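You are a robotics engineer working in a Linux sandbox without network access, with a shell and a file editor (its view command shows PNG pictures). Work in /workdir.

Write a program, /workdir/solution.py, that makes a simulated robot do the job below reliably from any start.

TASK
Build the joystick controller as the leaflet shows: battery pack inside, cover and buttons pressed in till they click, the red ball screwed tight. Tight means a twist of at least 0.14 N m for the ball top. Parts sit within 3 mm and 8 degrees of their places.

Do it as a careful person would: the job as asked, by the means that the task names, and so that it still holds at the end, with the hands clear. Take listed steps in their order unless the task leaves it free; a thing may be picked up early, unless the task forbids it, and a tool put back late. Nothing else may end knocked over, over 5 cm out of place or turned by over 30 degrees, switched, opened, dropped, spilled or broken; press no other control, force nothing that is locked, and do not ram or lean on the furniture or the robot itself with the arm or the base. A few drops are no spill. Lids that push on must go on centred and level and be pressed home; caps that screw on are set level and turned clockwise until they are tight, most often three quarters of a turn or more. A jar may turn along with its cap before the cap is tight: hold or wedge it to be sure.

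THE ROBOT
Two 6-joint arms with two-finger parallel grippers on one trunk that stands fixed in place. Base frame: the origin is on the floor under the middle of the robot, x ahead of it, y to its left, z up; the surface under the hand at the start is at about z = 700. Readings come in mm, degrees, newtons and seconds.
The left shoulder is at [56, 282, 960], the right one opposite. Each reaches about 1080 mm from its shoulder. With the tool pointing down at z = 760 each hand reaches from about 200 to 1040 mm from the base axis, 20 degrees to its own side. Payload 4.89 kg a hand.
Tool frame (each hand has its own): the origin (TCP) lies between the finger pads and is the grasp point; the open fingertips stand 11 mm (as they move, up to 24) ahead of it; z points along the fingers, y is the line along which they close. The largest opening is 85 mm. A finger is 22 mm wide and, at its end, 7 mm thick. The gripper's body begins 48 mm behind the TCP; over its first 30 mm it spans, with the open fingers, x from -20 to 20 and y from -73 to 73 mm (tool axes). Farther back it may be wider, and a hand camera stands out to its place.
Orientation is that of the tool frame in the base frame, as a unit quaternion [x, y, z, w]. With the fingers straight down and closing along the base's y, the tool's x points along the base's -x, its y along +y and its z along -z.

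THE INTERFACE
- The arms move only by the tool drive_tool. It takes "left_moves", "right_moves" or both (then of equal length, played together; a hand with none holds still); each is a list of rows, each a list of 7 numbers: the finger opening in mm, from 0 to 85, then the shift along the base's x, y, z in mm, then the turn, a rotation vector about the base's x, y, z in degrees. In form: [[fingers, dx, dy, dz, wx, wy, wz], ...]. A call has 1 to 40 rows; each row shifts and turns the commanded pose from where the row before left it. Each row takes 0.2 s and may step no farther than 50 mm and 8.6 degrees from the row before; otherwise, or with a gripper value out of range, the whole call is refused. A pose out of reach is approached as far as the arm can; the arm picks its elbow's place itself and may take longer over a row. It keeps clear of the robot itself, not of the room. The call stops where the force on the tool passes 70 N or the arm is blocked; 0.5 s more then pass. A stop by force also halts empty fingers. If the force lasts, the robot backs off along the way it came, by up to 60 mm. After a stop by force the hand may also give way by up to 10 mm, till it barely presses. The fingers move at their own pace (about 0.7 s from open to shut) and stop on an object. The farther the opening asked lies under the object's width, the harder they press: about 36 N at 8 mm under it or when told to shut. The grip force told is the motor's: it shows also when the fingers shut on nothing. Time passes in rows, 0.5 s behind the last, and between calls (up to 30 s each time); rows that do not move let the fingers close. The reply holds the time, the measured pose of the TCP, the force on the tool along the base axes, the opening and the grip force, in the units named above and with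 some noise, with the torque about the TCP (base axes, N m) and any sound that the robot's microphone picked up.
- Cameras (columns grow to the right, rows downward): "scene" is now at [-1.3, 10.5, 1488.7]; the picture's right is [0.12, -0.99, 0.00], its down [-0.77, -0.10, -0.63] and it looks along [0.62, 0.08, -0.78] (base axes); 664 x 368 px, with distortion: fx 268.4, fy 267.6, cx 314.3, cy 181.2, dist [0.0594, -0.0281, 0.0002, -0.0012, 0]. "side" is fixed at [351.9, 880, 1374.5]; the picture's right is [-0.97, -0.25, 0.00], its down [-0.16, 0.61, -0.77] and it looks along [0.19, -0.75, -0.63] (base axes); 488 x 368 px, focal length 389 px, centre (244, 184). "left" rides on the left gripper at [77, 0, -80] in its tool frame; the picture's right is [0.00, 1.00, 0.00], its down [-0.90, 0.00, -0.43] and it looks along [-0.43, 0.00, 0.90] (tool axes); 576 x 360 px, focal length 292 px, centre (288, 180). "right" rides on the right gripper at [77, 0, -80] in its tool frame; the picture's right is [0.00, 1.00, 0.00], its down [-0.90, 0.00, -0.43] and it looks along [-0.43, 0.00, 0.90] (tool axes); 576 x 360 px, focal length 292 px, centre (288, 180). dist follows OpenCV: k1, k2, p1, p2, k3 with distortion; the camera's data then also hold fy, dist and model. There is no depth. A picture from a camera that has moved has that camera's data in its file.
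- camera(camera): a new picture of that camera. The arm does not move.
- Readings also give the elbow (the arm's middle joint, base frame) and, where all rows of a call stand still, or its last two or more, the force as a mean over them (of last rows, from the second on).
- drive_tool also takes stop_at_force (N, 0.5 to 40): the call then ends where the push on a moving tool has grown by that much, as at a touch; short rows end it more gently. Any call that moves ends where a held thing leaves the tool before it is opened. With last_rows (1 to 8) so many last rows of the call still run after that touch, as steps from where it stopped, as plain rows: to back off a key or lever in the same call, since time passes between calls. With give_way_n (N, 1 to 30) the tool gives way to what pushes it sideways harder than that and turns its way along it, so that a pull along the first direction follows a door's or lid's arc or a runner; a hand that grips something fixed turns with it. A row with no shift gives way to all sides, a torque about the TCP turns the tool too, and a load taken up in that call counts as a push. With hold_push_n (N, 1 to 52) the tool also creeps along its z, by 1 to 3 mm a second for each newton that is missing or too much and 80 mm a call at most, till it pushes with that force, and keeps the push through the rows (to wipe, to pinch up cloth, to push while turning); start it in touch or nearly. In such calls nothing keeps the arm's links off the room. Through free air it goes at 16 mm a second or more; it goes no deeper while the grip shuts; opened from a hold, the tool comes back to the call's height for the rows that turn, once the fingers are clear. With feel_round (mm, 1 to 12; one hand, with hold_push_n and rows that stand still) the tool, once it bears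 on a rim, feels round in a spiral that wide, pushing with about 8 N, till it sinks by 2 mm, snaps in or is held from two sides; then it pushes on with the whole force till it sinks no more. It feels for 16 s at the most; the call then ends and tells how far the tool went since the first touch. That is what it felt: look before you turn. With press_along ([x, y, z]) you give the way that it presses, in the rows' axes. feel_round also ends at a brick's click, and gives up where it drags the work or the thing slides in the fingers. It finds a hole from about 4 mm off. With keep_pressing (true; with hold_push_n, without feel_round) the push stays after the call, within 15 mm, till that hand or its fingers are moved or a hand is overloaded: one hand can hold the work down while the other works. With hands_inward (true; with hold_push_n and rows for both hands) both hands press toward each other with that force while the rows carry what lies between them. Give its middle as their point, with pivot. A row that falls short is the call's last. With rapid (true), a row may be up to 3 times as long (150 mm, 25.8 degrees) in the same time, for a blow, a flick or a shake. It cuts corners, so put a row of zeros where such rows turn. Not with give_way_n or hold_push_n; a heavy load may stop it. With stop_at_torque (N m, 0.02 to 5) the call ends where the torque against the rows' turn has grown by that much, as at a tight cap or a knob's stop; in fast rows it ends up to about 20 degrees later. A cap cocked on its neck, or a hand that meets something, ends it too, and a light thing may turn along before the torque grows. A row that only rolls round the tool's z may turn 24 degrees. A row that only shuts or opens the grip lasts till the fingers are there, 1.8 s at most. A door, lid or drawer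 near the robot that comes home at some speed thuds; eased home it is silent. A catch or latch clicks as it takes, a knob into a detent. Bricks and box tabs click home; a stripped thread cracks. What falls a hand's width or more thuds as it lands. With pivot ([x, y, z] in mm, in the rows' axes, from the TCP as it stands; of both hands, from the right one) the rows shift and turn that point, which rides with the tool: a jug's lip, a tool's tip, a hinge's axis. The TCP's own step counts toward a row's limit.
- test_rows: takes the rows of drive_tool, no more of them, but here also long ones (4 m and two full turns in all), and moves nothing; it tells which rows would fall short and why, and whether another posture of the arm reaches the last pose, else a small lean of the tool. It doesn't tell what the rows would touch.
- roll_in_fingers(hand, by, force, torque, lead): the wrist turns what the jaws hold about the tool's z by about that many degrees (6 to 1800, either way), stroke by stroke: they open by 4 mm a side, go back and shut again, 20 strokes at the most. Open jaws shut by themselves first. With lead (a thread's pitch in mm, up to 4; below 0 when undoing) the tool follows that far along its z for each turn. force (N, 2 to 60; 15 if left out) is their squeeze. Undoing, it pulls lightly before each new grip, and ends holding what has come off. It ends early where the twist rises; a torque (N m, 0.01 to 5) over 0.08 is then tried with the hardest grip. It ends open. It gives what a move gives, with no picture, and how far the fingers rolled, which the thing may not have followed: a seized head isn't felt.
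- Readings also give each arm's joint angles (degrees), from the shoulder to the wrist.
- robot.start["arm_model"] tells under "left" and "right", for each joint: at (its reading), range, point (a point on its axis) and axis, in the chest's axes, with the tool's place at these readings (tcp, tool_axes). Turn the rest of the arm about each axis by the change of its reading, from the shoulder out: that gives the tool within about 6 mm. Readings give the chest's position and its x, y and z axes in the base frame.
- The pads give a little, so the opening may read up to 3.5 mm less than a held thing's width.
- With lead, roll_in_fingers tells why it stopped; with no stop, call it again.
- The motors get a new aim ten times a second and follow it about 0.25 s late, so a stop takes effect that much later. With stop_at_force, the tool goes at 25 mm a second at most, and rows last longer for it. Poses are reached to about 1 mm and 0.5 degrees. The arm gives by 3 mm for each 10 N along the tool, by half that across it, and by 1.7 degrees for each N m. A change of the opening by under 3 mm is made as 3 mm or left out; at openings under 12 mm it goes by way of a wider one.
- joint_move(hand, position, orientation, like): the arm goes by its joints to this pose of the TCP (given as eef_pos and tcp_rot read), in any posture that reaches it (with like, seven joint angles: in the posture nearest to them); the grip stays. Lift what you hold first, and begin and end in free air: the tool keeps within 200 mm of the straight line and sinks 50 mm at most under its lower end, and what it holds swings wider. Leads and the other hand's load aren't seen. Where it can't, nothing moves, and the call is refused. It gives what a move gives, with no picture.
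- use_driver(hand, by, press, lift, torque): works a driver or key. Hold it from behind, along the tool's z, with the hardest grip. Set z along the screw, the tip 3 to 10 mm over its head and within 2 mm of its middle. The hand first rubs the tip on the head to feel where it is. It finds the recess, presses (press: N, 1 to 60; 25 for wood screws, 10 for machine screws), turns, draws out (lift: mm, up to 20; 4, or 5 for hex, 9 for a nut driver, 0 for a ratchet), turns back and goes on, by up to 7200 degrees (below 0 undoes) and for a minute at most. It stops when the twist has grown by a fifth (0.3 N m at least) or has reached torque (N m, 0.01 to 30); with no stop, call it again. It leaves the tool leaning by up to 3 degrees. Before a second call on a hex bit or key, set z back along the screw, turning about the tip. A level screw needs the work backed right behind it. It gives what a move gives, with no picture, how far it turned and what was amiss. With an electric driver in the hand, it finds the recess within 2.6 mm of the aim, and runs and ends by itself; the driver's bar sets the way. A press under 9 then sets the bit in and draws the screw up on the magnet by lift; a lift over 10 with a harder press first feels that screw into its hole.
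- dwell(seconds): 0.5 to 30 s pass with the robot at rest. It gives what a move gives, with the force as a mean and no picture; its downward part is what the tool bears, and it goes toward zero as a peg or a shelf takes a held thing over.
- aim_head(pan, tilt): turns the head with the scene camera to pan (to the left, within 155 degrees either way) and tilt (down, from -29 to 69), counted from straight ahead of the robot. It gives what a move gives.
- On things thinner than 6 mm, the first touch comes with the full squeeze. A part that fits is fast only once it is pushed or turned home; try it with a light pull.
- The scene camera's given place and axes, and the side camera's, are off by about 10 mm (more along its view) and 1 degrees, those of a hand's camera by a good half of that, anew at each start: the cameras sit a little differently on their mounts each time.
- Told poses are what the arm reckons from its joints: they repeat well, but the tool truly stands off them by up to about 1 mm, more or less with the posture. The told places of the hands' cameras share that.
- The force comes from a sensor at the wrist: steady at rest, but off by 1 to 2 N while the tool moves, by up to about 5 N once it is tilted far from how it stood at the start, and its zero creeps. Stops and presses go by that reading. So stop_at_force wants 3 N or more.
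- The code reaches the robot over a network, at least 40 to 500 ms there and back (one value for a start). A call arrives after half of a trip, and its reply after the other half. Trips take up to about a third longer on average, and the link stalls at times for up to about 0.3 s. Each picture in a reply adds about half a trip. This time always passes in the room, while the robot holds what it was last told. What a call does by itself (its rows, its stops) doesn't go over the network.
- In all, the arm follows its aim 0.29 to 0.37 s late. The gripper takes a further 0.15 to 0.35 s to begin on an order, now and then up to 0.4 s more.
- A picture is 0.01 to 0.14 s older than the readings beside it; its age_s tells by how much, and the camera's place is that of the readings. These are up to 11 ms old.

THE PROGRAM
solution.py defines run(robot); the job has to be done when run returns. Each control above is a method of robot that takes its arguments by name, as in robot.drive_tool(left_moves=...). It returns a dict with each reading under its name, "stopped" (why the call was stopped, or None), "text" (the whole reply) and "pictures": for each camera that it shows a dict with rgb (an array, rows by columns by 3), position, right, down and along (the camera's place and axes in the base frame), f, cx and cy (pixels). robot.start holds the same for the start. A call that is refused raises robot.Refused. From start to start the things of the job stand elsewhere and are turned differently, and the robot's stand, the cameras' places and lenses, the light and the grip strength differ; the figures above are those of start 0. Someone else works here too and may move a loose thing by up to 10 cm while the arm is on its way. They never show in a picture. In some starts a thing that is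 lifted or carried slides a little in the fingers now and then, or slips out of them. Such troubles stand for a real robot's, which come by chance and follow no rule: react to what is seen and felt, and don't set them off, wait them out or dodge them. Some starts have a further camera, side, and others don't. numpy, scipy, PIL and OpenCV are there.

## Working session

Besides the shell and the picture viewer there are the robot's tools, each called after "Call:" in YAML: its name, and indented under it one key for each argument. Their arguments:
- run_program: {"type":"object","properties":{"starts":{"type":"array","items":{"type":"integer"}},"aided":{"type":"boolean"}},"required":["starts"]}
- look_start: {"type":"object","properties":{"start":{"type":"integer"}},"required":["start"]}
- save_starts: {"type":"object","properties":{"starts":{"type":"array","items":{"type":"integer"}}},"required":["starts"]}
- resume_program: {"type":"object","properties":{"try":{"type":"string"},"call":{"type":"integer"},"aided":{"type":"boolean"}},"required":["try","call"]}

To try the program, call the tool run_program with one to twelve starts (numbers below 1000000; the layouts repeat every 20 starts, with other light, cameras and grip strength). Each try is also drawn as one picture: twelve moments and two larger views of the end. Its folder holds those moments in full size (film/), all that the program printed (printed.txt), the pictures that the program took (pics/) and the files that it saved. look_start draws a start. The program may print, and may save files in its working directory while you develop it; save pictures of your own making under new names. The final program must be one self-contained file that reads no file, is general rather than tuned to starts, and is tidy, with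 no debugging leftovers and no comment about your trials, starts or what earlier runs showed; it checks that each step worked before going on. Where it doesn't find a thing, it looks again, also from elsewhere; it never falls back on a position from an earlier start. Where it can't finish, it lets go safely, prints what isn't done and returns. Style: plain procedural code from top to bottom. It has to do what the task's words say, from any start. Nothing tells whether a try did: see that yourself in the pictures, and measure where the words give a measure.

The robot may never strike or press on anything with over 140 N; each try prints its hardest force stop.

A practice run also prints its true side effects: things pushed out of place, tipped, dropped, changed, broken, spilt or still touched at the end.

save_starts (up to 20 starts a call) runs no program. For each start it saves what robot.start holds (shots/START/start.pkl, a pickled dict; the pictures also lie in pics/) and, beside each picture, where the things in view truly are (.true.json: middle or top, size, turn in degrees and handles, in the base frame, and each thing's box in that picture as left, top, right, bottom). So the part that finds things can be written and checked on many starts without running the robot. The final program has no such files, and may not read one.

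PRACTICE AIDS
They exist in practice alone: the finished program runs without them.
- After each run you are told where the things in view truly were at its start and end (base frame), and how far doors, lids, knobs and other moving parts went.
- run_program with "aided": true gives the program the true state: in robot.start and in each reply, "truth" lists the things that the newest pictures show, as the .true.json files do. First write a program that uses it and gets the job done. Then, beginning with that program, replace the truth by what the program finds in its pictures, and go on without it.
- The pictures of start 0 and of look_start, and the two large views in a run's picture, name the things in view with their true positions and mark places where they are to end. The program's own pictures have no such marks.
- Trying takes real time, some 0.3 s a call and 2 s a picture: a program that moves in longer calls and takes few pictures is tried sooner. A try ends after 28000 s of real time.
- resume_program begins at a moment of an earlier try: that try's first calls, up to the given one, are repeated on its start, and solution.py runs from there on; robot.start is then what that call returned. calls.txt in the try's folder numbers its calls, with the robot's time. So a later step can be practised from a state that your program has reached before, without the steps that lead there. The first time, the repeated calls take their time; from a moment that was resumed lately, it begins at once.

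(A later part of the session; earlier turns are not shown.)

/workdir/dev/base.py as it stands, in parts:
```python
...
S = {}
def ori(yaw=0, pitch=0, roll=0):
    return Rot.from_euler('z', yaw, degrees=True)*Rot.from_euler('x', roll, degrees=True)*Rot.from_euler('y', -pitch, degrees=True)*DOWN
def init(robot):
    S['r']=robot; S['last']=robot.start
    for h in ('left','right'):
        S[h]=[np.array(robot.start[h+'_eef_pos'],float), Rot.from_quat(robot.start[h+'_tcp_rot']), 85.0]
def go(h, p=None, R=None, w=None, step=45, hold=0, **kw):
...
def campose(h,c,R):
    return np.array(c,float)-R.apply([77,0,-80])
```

View /workdir/pics/a0.png

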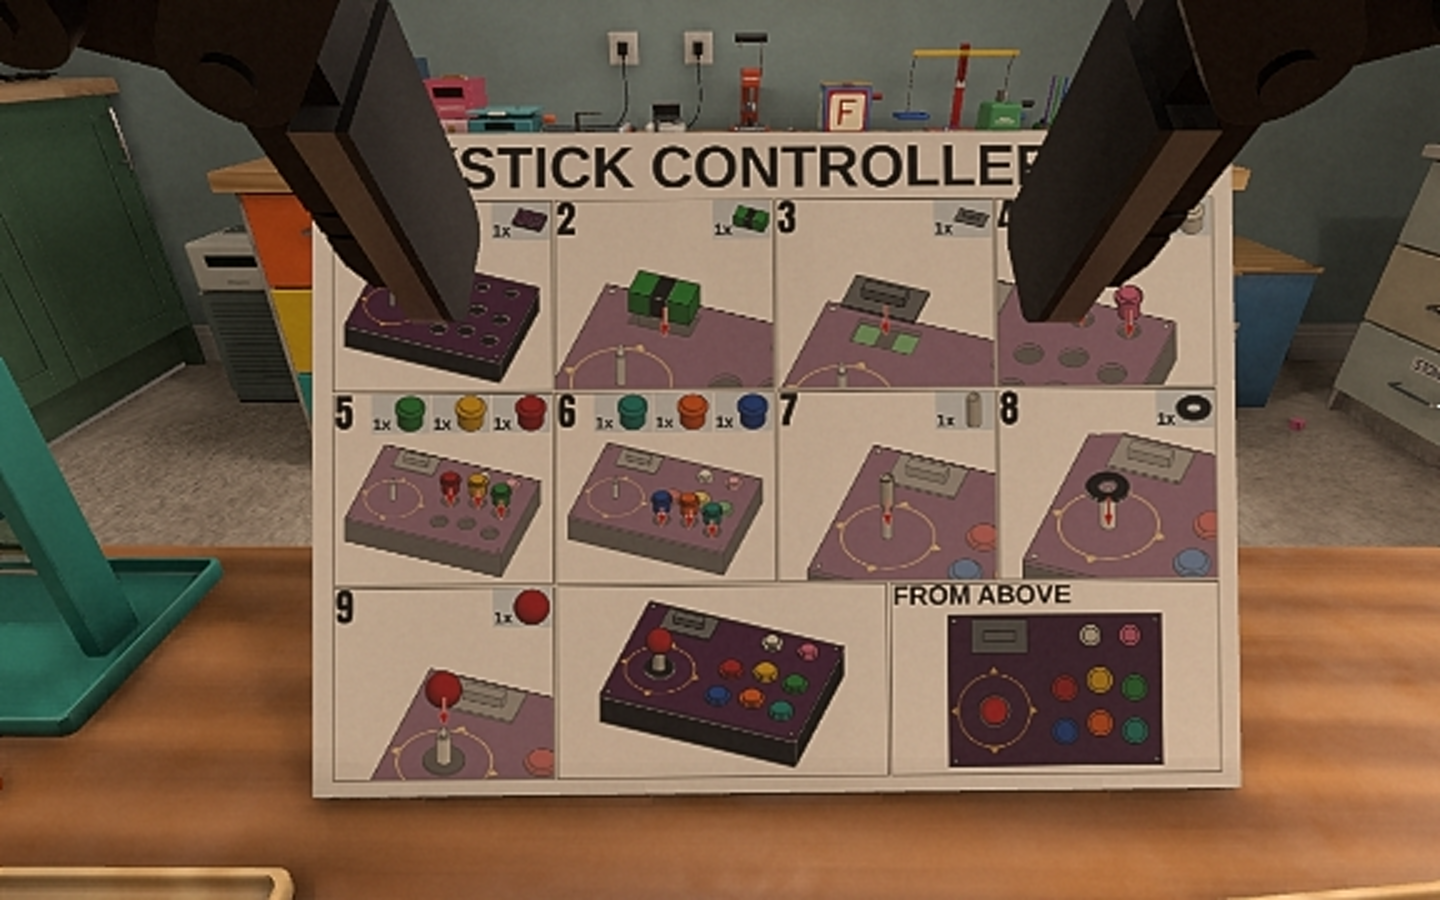

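View /workdir/pics/b.png

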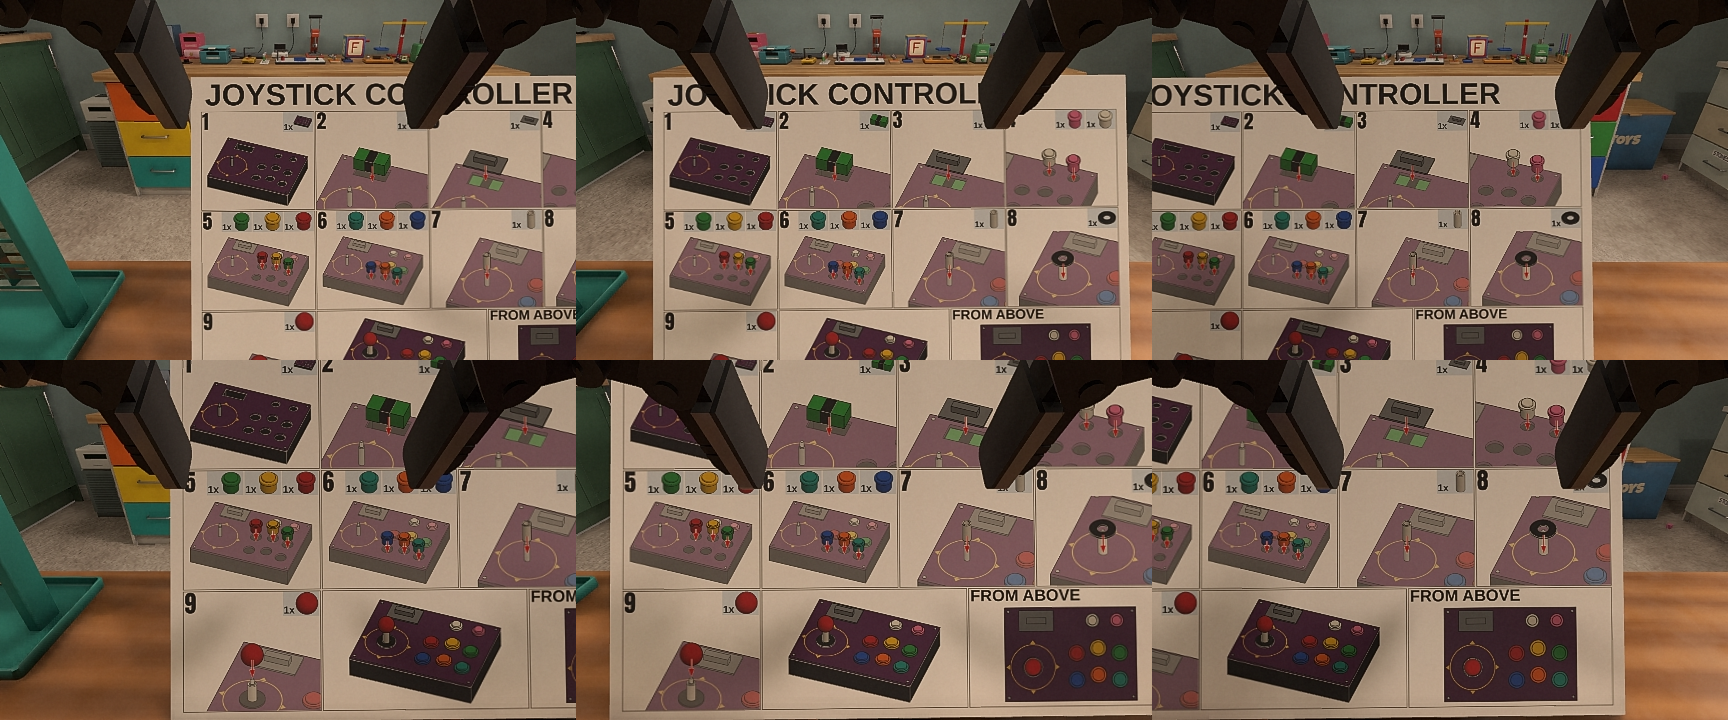

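View /workdir/pics/c.png

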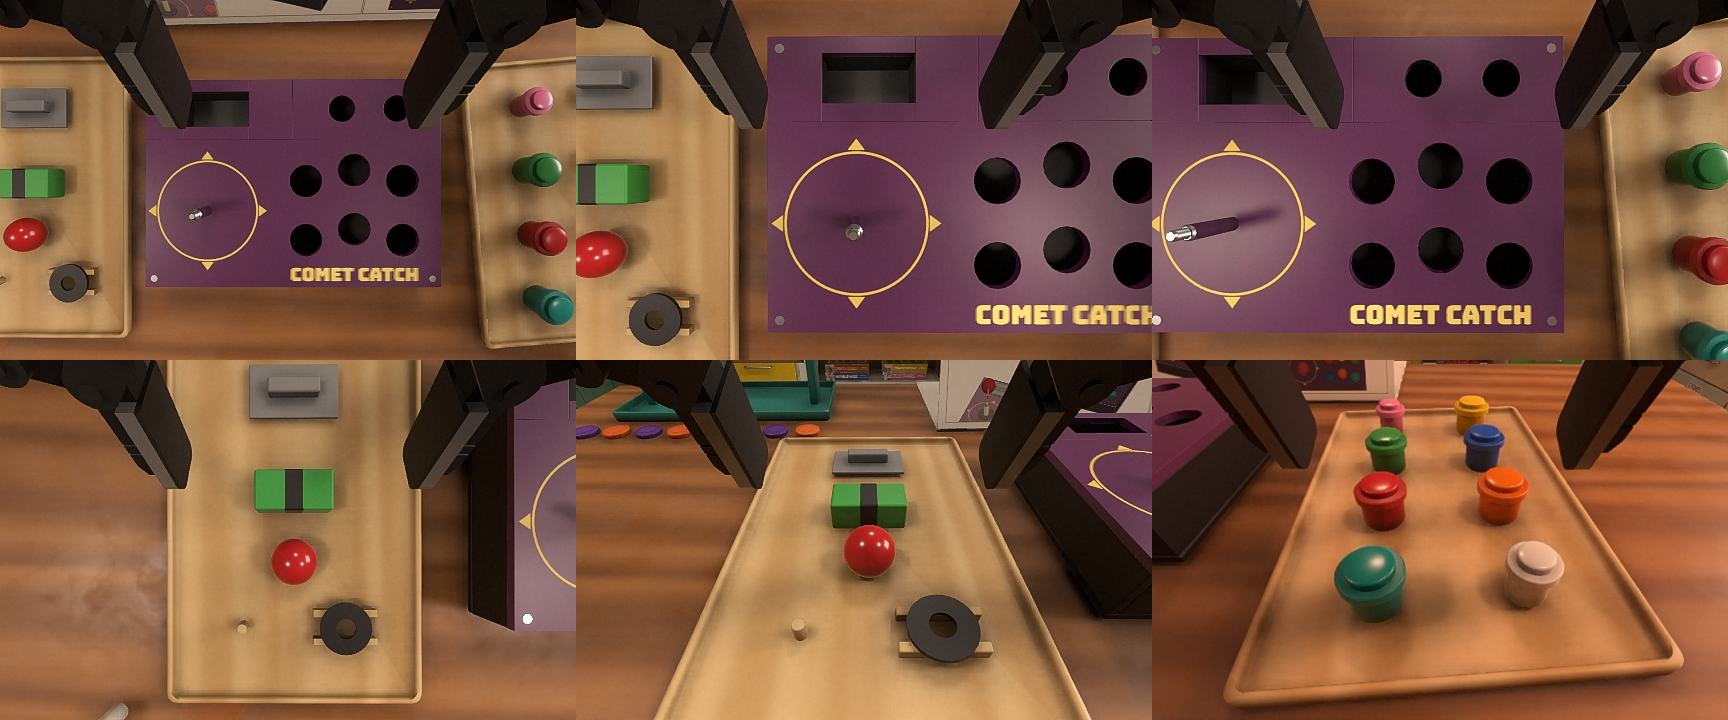

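View /workdir/runs/003_start0/film.png

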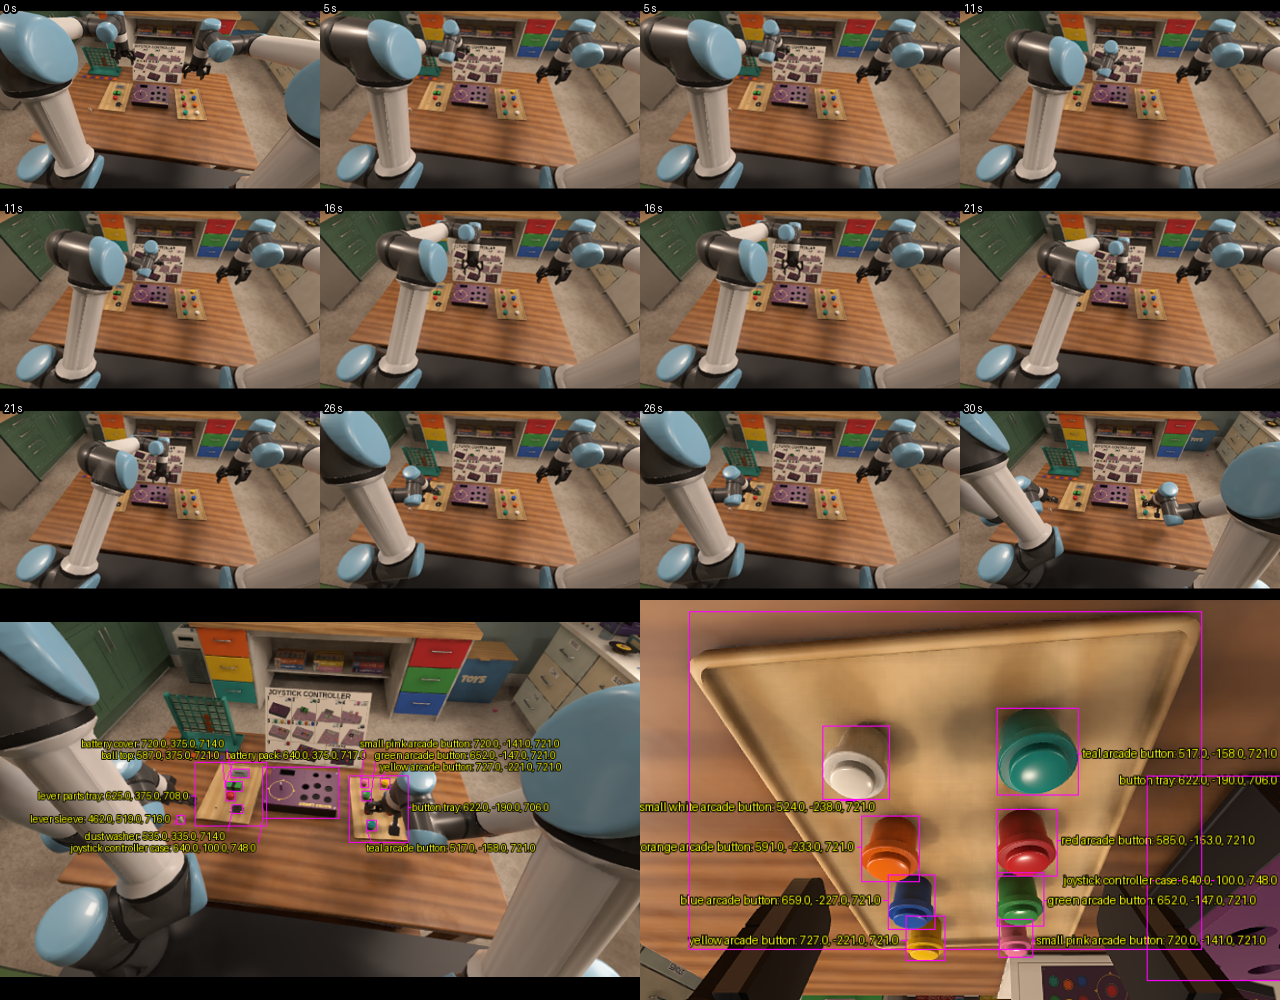

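```bash
cd /workdir; cat > dev/util.py <<'EOF'
import pickle, json, glob, numpy as np, cv2
def start(s): return pickle.load(open(f'/workdir/shots/{s}/start.pkl','rb'))
def truth(s):
    T={}
    for f in glob.glob(f'/workdir/shots/{s}/pics/*.true.json'):
        for t in json.load(open(f))['things']: T[t['name']]=t
    return T
def loadpic(path):
    p=json.load(open(path[:-4]+'.json'))
    for k in ('position','right','down','along','dist'):
        if k in p: p[k]=np.array(p[k],float)
    p['rgb']=cv2.imread(path)[...,::-1].copy()
    return p
def project(p,X):
    X=np.asarray(X,float)-p['position']
    z=X@p['along']; x=X@p['right']/z; y=X@p['down']/z
    if 'dist' in p:
        k1,k2,p1,p2,k3=p['dist']; r2=x*x+y*y; g=1+k1*r2+k2*r2*r2+k3*r2**3
        x,y=x*g+2*p1*x*y+p2*(r2+2*x*x), y*g+p1*(r2+2*y*y)+2*p2*x*y
    return np.stack([p['cx']+p['f']*x,p['cy']+p.get('fy',p['f'])*y],-1)
def back(p,uv,z):
    uv=np.asarray(uv,float)
    d=p['along']+((uv[...,0:1]-p['cx'])/p['f'])*p['right']+((uv[...,1:2]-p['cy'])/p['f'])*p['down']
    return p['position']+d*((z-p['position'][2])/d[...,2:3])
EOF
python3 -c "
import sys; sys.path.insert(0,'dev')
from util import *
ims=[]
for s in range(20):
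    d=start(s); T=truth(s)
    c=np.array(T['battery pack']['centre'])
    cc=T.get('joystick controller case',{'centre':[c[0],c[1]-275,748]})['centre']
    best=None
    row=[]
    for cam in ('left','right','scene'):
        p=d['pictures'][cam]
        u,v=np.meshgrid(np.linspace(20,-170,190),np.linspace(130,0,130))
        X=np.stack([cc[0]+175+v*0.42,cc[1]+u,700+v*0.9],-1)
        q=project(p,X).astype(np.float32)
        row.append(cv2.remap(p['rgb'],q[...,0],q[...,1],cv2.INTER_CUBIC))
    im=np.hstack(row).copy(); cv2.putText(im,str(s),(5,20),0,0.7,(255,255,0),2); ims.append(im)
ims.append(ims[0]*0)
cv2.imwrite('pics/leaf.png',np.vstack([np.hstack(ims[i*3:i*3+3]) for i in range(7)])[...,::-1])
"
```

```text
(no output)
```

View /workdir/pics/leaf.png

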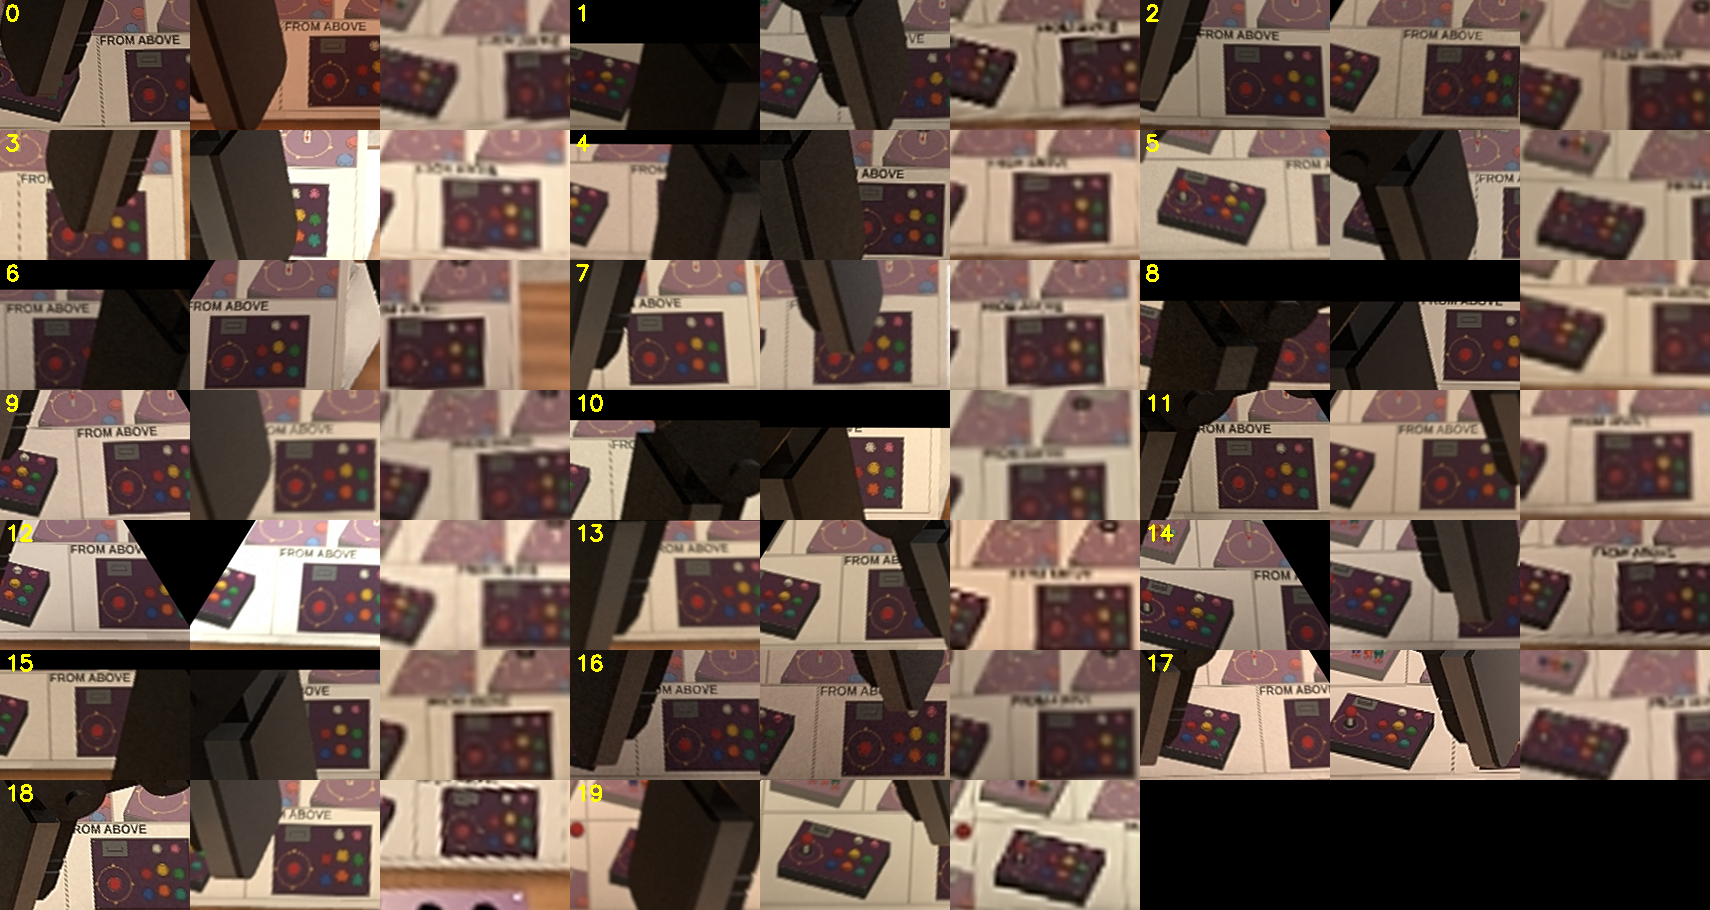

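```bash
cd /workdir; cat >> dev/base.py <<'EOF'
def view(h,target,dist,yaw,pitch,name,dv=0,w=None):
    R=ori(yaw,pitch)
    a=R.apply([-0.43,0,0.903]); dn=R.apply([-0.903,0,-0.43])
    c=np.array(target,float)-a*dist+dn*dv
    r=go(h,campose(h,c,R),R,w=w,hold=2)
    p=S['r'].camera(camera=h)
    pickle.dump(dict(pic=p['pictures'][h],pos=r[h+'_eef_pos'],rot=r[h+'_tcp_rot'],w=r[h+'_width'],truth=p.get('truth')),open(name+'.pkl','wb'))
EOF
cat dev/base.py > solution.py; cat >> solution.py <<'EOF'
def run(robot):
    init(robot)
    go('right',[520,-380,1000])
    C=[640,100,752]
    i=0
    for yaw,pitch,d in [(0,0,260),(0,-25,260),(-45,-10,250),(-90,-10,280),(-90,-30,280),(-45,-25,220),(0,-15,200),(45,-10,250),(80,-20,280),(30,10,260),(0,15,260)]:
        view('left',C,d,yaw,pitch,'L%02d'%i,dv=25); i+=1
    # close-ups
    view('left',[612,170,780],120,0,25,'shaft0',dv=-20)
    view('left',[710,165,752],140,0,0,'well0')
    view('left',[710,165,752],160,0,-25,'well1')
    go('left',[600,375,900],ori())
    view('left',[720,375,714],150,0,5,'cover0')
    view('left',[587,375,720],150,0,20,'ball0')
    view('left',[535,335,714],150,0,20,'washer0')
    view('left',[462,519,716],130,0,20,'sleeve0',dv=10)
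    go('left',[520,380,1000],ori())
    i=0
    for yaw,pitch,d in [(0,0,260),(0,-25,260),(45,-10,250),(90,-10,280),(90,-30,280),(45,-25,220),(0,-15,200),(-45,-10,250),(30,10,260),(0,15,260)]:
        view('right',C,d,yaw,pitch,'R%02d'%i,dv=25); i+=1
    go('right',[520,-190,900],ori())
    view('right',[517,-190,720],130,0,20,'btn0',dv=15)
EOF
```

```text
(no output)
```

Call:
run_program:
  starts: [0]
  aided: true

```text
start 0: the program ran to its end; ended at 75 s after 62 calls; force stops 0; side effects: none; picture: runs/004_start0/film.png
truly, at the start (base frame, mm): battery pack middle [640.0, 375.0, 717.0], turned -90.0 degrees; lever sleeve middle [462.0, 519.0, 716.0], turned -29.0 degrees; dust washer middle [535.0, 335.0, 714.0], turned -90.0 degrees; red arcade button middle [585.0, -153.0, 721.0], turned -175.0 degrees; yellow arcade button middle [727.0, -221.0, 721.0], turned -175.0 degrees; green arcade button middle [652.0, -147.0, 721.0], turned -175.0 degrees; blue arcade button middle [659.0, -227.0, 721.0], turned -175.0 degrees; orange arcade button middle [591.0, -233.0, 721.0], turned -175.0 degrees; teal arcade button middle [517.0, -158.0, 721.0], turned -175.0 degrees; small white arcade button middle [524.0, -238.0, 721.0], turned -175.0 degrees; small pink arcade button middle [720.0, -141.0, 721.0], turned -175.0 degrees; battery cover middle [720.0, 375.0, 714.0], turned -90.0 degrees; ball top middle [587.0, 375.0, 721.0], turned -180.0 degrees; button tray middle [622.0, -190.0, 706.0], turned -85.0 degrees; lever parts tray middle [625.0, 375.0, 708.0], turned -90.0 degrees; joystick controller case middle [640.0, 100.0, 748.0], turned -90.0 degrees
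truly, at the end (base frame, mm): battery pack middle [640.0, 375.0, 717.0], turned -90.0 degrees; lever sleeve middle [462.0, 519.0, 716.0], turned -29.0 degrees; dust washer middle [535.0, 335.0, 714.0], turned -90.0 degrees; red arcade button middle [585.0, -153.0, 721.0], turned -175.0 degrees; yellow arcade button middle [727.0, -221.0, 721.0], turned -175.0 degrees; green arcade button middle [652.0, -147.0, 721.0], turned -175.0 degrees; blue arcade button middle [659.0, -227.0, 721.0], turned -175.0 degrees; orange arcade button middle [591.0, -233.0, 721.0], turned -175.0 degrees; teal arcade button middle [517.0, -158.0, 721.0], turned -175.0 degrees; small white arcade button middle [524.0, -238.0, 721.0], turned -175.0 degrees; small pink arcade button middle [720.0, -141.0, 721.0], turned -175.0 degrees; battery cover middle [720.0, 375.0, 714.0], turned -90.0 degrees; ball top middle [587.0, 375.0, 721.0], turned -180.0 degrees; button tray middle [622.0, -190.0, 706.0], turned -85.0 degrees; lever parts tray middle [625.0, 375.0, 708.0], turned -90.0 degrees; joystick controller case middle [640.0, 100.0, 748.0], turned -90.0 degrees
 [] t 20.6
left -> [647.5 142.6 931.6] at [648.4, 142.5, 931.5] F [0.5, -2.2, -0.7] w 85.3 0.0 stop None [] t 22.9
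left -> [604.7  79.6 912.9] at [604.9, 79.6, 913.0] F [0.2, 0.4, 0.3] w 85.3 0.0 stop None [] t 25.7
left -> [585.3 100.  908.7] at [585.7, 99.3, 908.7] F [-0.5, -1.4, -0.2] w 85.3 0.1 stop None [] t 27.8
left -> [610.3 170.  801. ] at [610.5, 170.1, 801.2] F [-0.4, -1.1, -0.4] w 85.3 0.1 stop None [] t 29.7
left -> [726.8 165.  798.4] at [726.3, 165.3, 799.1] F [-0.4, -0.3, 0.0] w 85.3 0.0 stop None [] t 31.8
left -> [744.7 165.  807. ] at [745.0, 164.8, 807.0] F [-0.2, 1.1, -0.2] w 85.3 0.0 stop None [] t 33.9
left -> [600. 375. 900.] at [599.8, 374.7, 899.7] F [-0.1, 0.0, 0.0] w 85.3 0.0 stop None [] t 36.2
left -> [727.6 375.  770.3] at [727.6, 374.7, 770.8] F [-0.3, -0.7, -0.1] w 85.3 0.1 stop None [] t 38.4
left -> [579.8 375.  776.4] at [579.4, 374.6, 777.5] F [-0.1, -1.0, 0.4] w 85.3 0.1 stop None [] t 40.4
left -> [527.8 335.  770.4] at [527.2, 335.2, 770.7] F [0.5, -1.1, 0.2] w 85.3 0.1 stop None [] t 42.4
left -> [476.1 519.  765.5] at [476.2, 518.9, 765.8] F [0.1, -1.1, -0.2] w 85.3 0.1 stop None [] t 44.7
left -> [ 520.  380. 1000.] at [519.7, 379.7, 1000.2] F [-0.5, -0.7, 0.4] w 85.3 0.1 stop None [] t 47.0
right -> [627.8 100.  917.5] at [627.4, 100.4, 916.9] F [-0.5, -0.5, 0.0] w 85.3 0.2 stop None [] t 50.5
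right -> [698.9 100.  907.2] at [693.3, 98.9, 906.8] F [-0.8, -1.3, 0.1] w 85.3 0.1 stop None [] t 52.4
right -> [653.7 113.7 907.5] at [648.4, 112.7, 908.0] F [0.4, 0.2, -0.4] w 85.3 0.0 stop None [] t 54.9
right -> [640.  111.4 936.4] at [634.8, 110.5, 936.2] F [0.5, 0.3, 0.4] w 85.3 0.1 stop None [] t 57.4
right -> [640.  173.8 921.4] at [634.0, 162.9, 923.0] F [1.1, 0.4, 0.5] w 85.3 0.1 stop None [] t 59.0
right -> [681.9 141.9 867.2] at [639.3, 156.0, 914.1] F [1.2, 0.4, 0.7] w 85.3 0.1 stop None [] t 60.3
right -> [681.9 100.  856. ] at [639.2, 113.9, 902.1] F [0.0, -0.1, 0.8] w 85.3 0.1 stop None [] t 62.8
right -> [653.7  86.3 907.5] at [611.2, 100.0, 953.8] F [0.3, -0.2, 0.0] w 85.3 0.1 stop None [] t 65.3
right -> [604.7  79.6 912.9] at [562.3, 92.8, 959.3] F [0.7, 1.4, 0.5] w 85.3 0.0 stop None [] t 68.6
right -> [585.3 100.  908.7] at [543.2, 113.5, 954.6] F [1.4, 1.0, 0.7] w 85.3 0.0 stop None [] t 70.7
right -> [ 520. -190.  900.] at [477.4, -176.4, 946.4] F [0.9, 0.7, 0.2] w 85.3 0.0 stop None [] t 73.1
right -> [ 534.6 -190.   773. ] at [492.7, -176.3, 819.5] F [1.2, 1.0, 1.3] w 85.3 0.0 stop None [] t 74.9
```

```bash
cd /workdir; cat >> dev/util.py <<'EOF'
def P(run,n): return pickle.load(open(glob.glob(f'/workdir/runs/{run}*/{n}.pkl')[0],'rb'))
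def up(im,f=2): return cv2.resize(np.ascontiguousarray(im),None,fx=f,fy=f,interpolation=cv2.INTER_CUBIC)
def sheet(ims,n,path):
    ims=list(ims)
    H=max(i.shape[0] for i in ims); W=max(i.shape[1] for i in ims)
    ims=[cv2.copyMakeBorder(np.ascontiguousarray(i),0,H-i.shape[0],0,W-i.shape[1],0) for i in ims]
    while len(ims)%n: ims.append(ims[0]*0)
    cv2.imwrite('/workdir/pics/'+path,np.vstack([np.hstack(ims[i:i+n]) for i in range(0,len(ims),n)])[...,::-1])
EOF
python3 -c "
import sys; sys.path.insert(0,'dev')
from util import *
sheet([up(P('004',n)['pic']['rgb'][::-1,::-1][30:330,138:438],1.5) for n in ['shaft0','well0','well1','cover0','ball0','washer0','sleeve0','btn0']],4,'c.png')
sheet([up(P('004','L%02d'%n)['pic']['rgb'][::-1,::-1],0.7) for n in range(11)],4,'b.png')
"
```

```text
(no output)
```

View /workdir/pics/c.png

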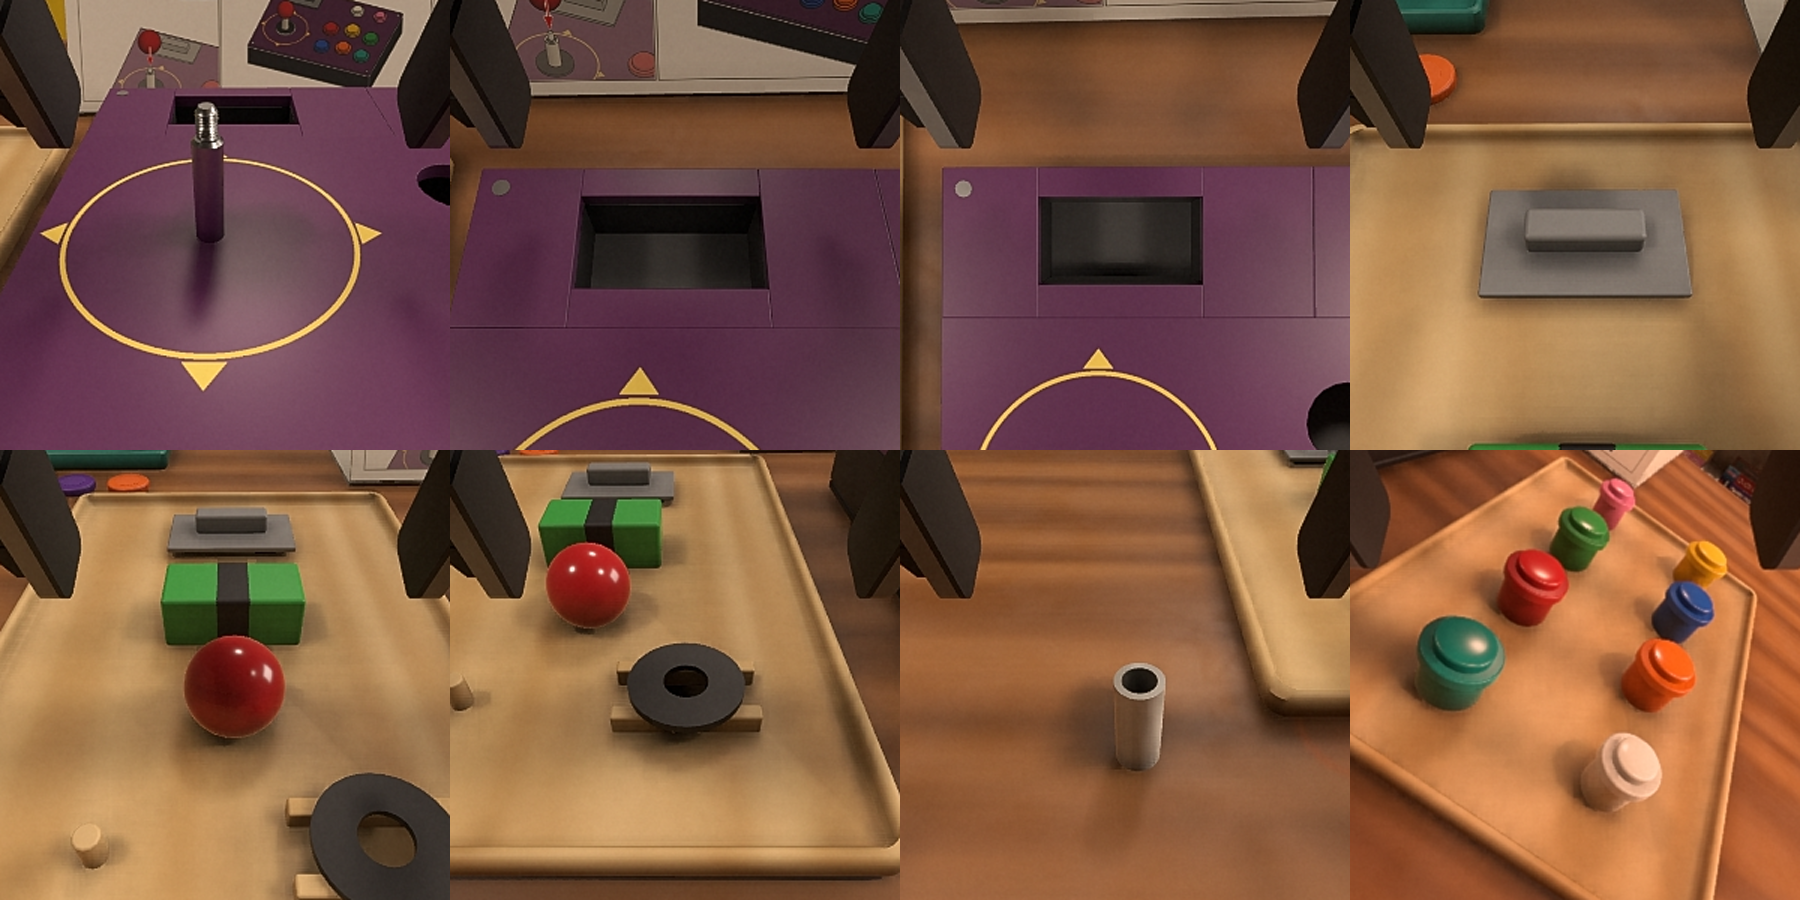

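View /workdir/pics/b.png

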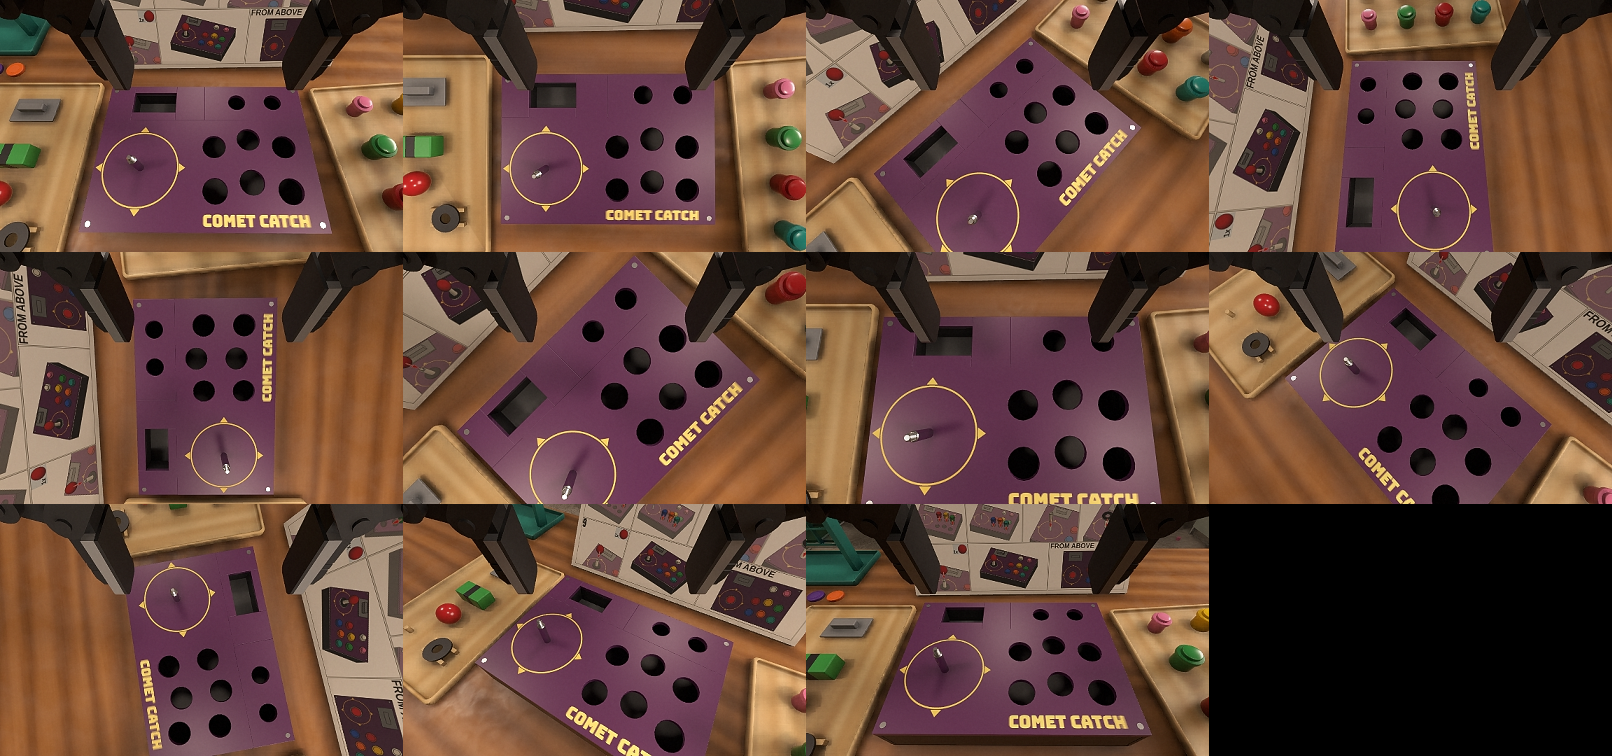

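```bash
cd /workdir; cat >> dev/util.py <<'EOF'
def rectify(p,cx,cy,z,hx,hy,s):
    xs=cx+hx-(np.arange(int(2*hx*s))+0.5)/s; ys=cy+hy-(np.arange(int(2*hy*s))+0.5)/s
    Y,X=np.meshgrid(ys,xs)
    q=(project(p,np.stack([X,Y,X*0+z],-1))-0.5).astype(np.float32)
    return cv2.remap(p['rgb'],q[...,0],q[...,1],cv2.INTER_CUBIC)
EOF
python3 -c "
import sys; sys.path.insert(0,'dev')
from util import *
from scipy.spatial.transform import Rotation as Rot
for n in range(11):
    d=P('004','L%02d'%n); p=d['pic']; R=Rot.from_quat(d['rot'])
    print(R.inv().apply(p['position']-d['pos']).round(2),R.inv().apply(p['along']).round(4),R.inv().apply(p['right']).round(4),p['age_s'])
for n in range(3):
    d=P('004','R%02d'%n); p=d['pic']; R=Rot.from_quat(d['rot'])
    print(R.inv().apply(p['position']-d['pos']).round(2),R.inv().apply(p['along']).round(4),R.inv().apply(p['right']).round(4),p['age_s'])
im=rectify(P('004','L01')['pic'],640,100,752,110,150,5)
for x in range(0,1500,50): cv2.line(im,(x,0),(x,8),(255,255,255),1)
sheet([im],1,'c.png')
"
```

```text
[ 77.5    1.35 -80.1 ] [-4.296e-01 -4.000e-04  9.030e-01] [-0.0031  1.     -0.001 ] 0.014
[ 77.44   1.39 -79.88] [-4.293e-01 -2.000e-04  9.032e-01] [-2.4e-03  1.0e+00 -9.0e-04] 0.014
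[ 78.19   0.19 -80.06] [-4.302e-01  7.000e-04  9.026e-01] [-0.0012  1.     -0.0015] 0.036
[ 78.24  -0.24 -80.14] [-0.4288 -0.0017  0.9035] [-2.7e-03  1.0e+00  6.0e-04] 0.047
[ 78.51  -0.85 -79.78] [-4.297e-01  2.000e-04  9.030e-01] [-1.4e-03  1.0e+00 -9.0e-04] 0.028
[ 78.06   0.45 -79.66] [-4.292e-01 -7.000e-04  9.032e-01] [-3.e-04  1.e+00  5.e-04] 0.04
[ 77.36   1.   -80.05] [-4.297e-01  4.000e-04  9.030e-01] [-0.0018  1.     -0.0013] 0.041
[ 76.33   1.18 -79.95] [-4.305e-01  6.000e-04  9.026e-01] [-0.0025  1.     -0.0018] 0.019
[ 75.98   0.91 -80.64] [-4.326e-01  5.000e-04  9.015e-01] [-0.0015  1.     -0.0012] 0.022
[ 76.93   1.46 -80.2 ] [-4.309e-01 -5.000e-04  9.025e-01] [-1.7e-03  1.0e+00 -3.0e-04] 0.031
[ 77.62   1.24 -80.22] [-4.307e-01 -3.000e-04  9.026e-01] [-1.2e-03  1.0e+00 -3.0e-04] 0.035
[ 77.8   0.6 -80. ] [-0.4304  0.0012  0.9027] [-0.0015  1.     -0.002 ] 0.022
[ 77.58   0.81 -79.56] [-0.4294  0.0016  0.9031] [-0.0011  1.     -0.0021] 0.036
[ 76.91   1.24 -79.94] [-4.309e-01 -2.000e-04  9.024e-01] [-2.e-03  1.e+00 -6.e-04] 0.044
```

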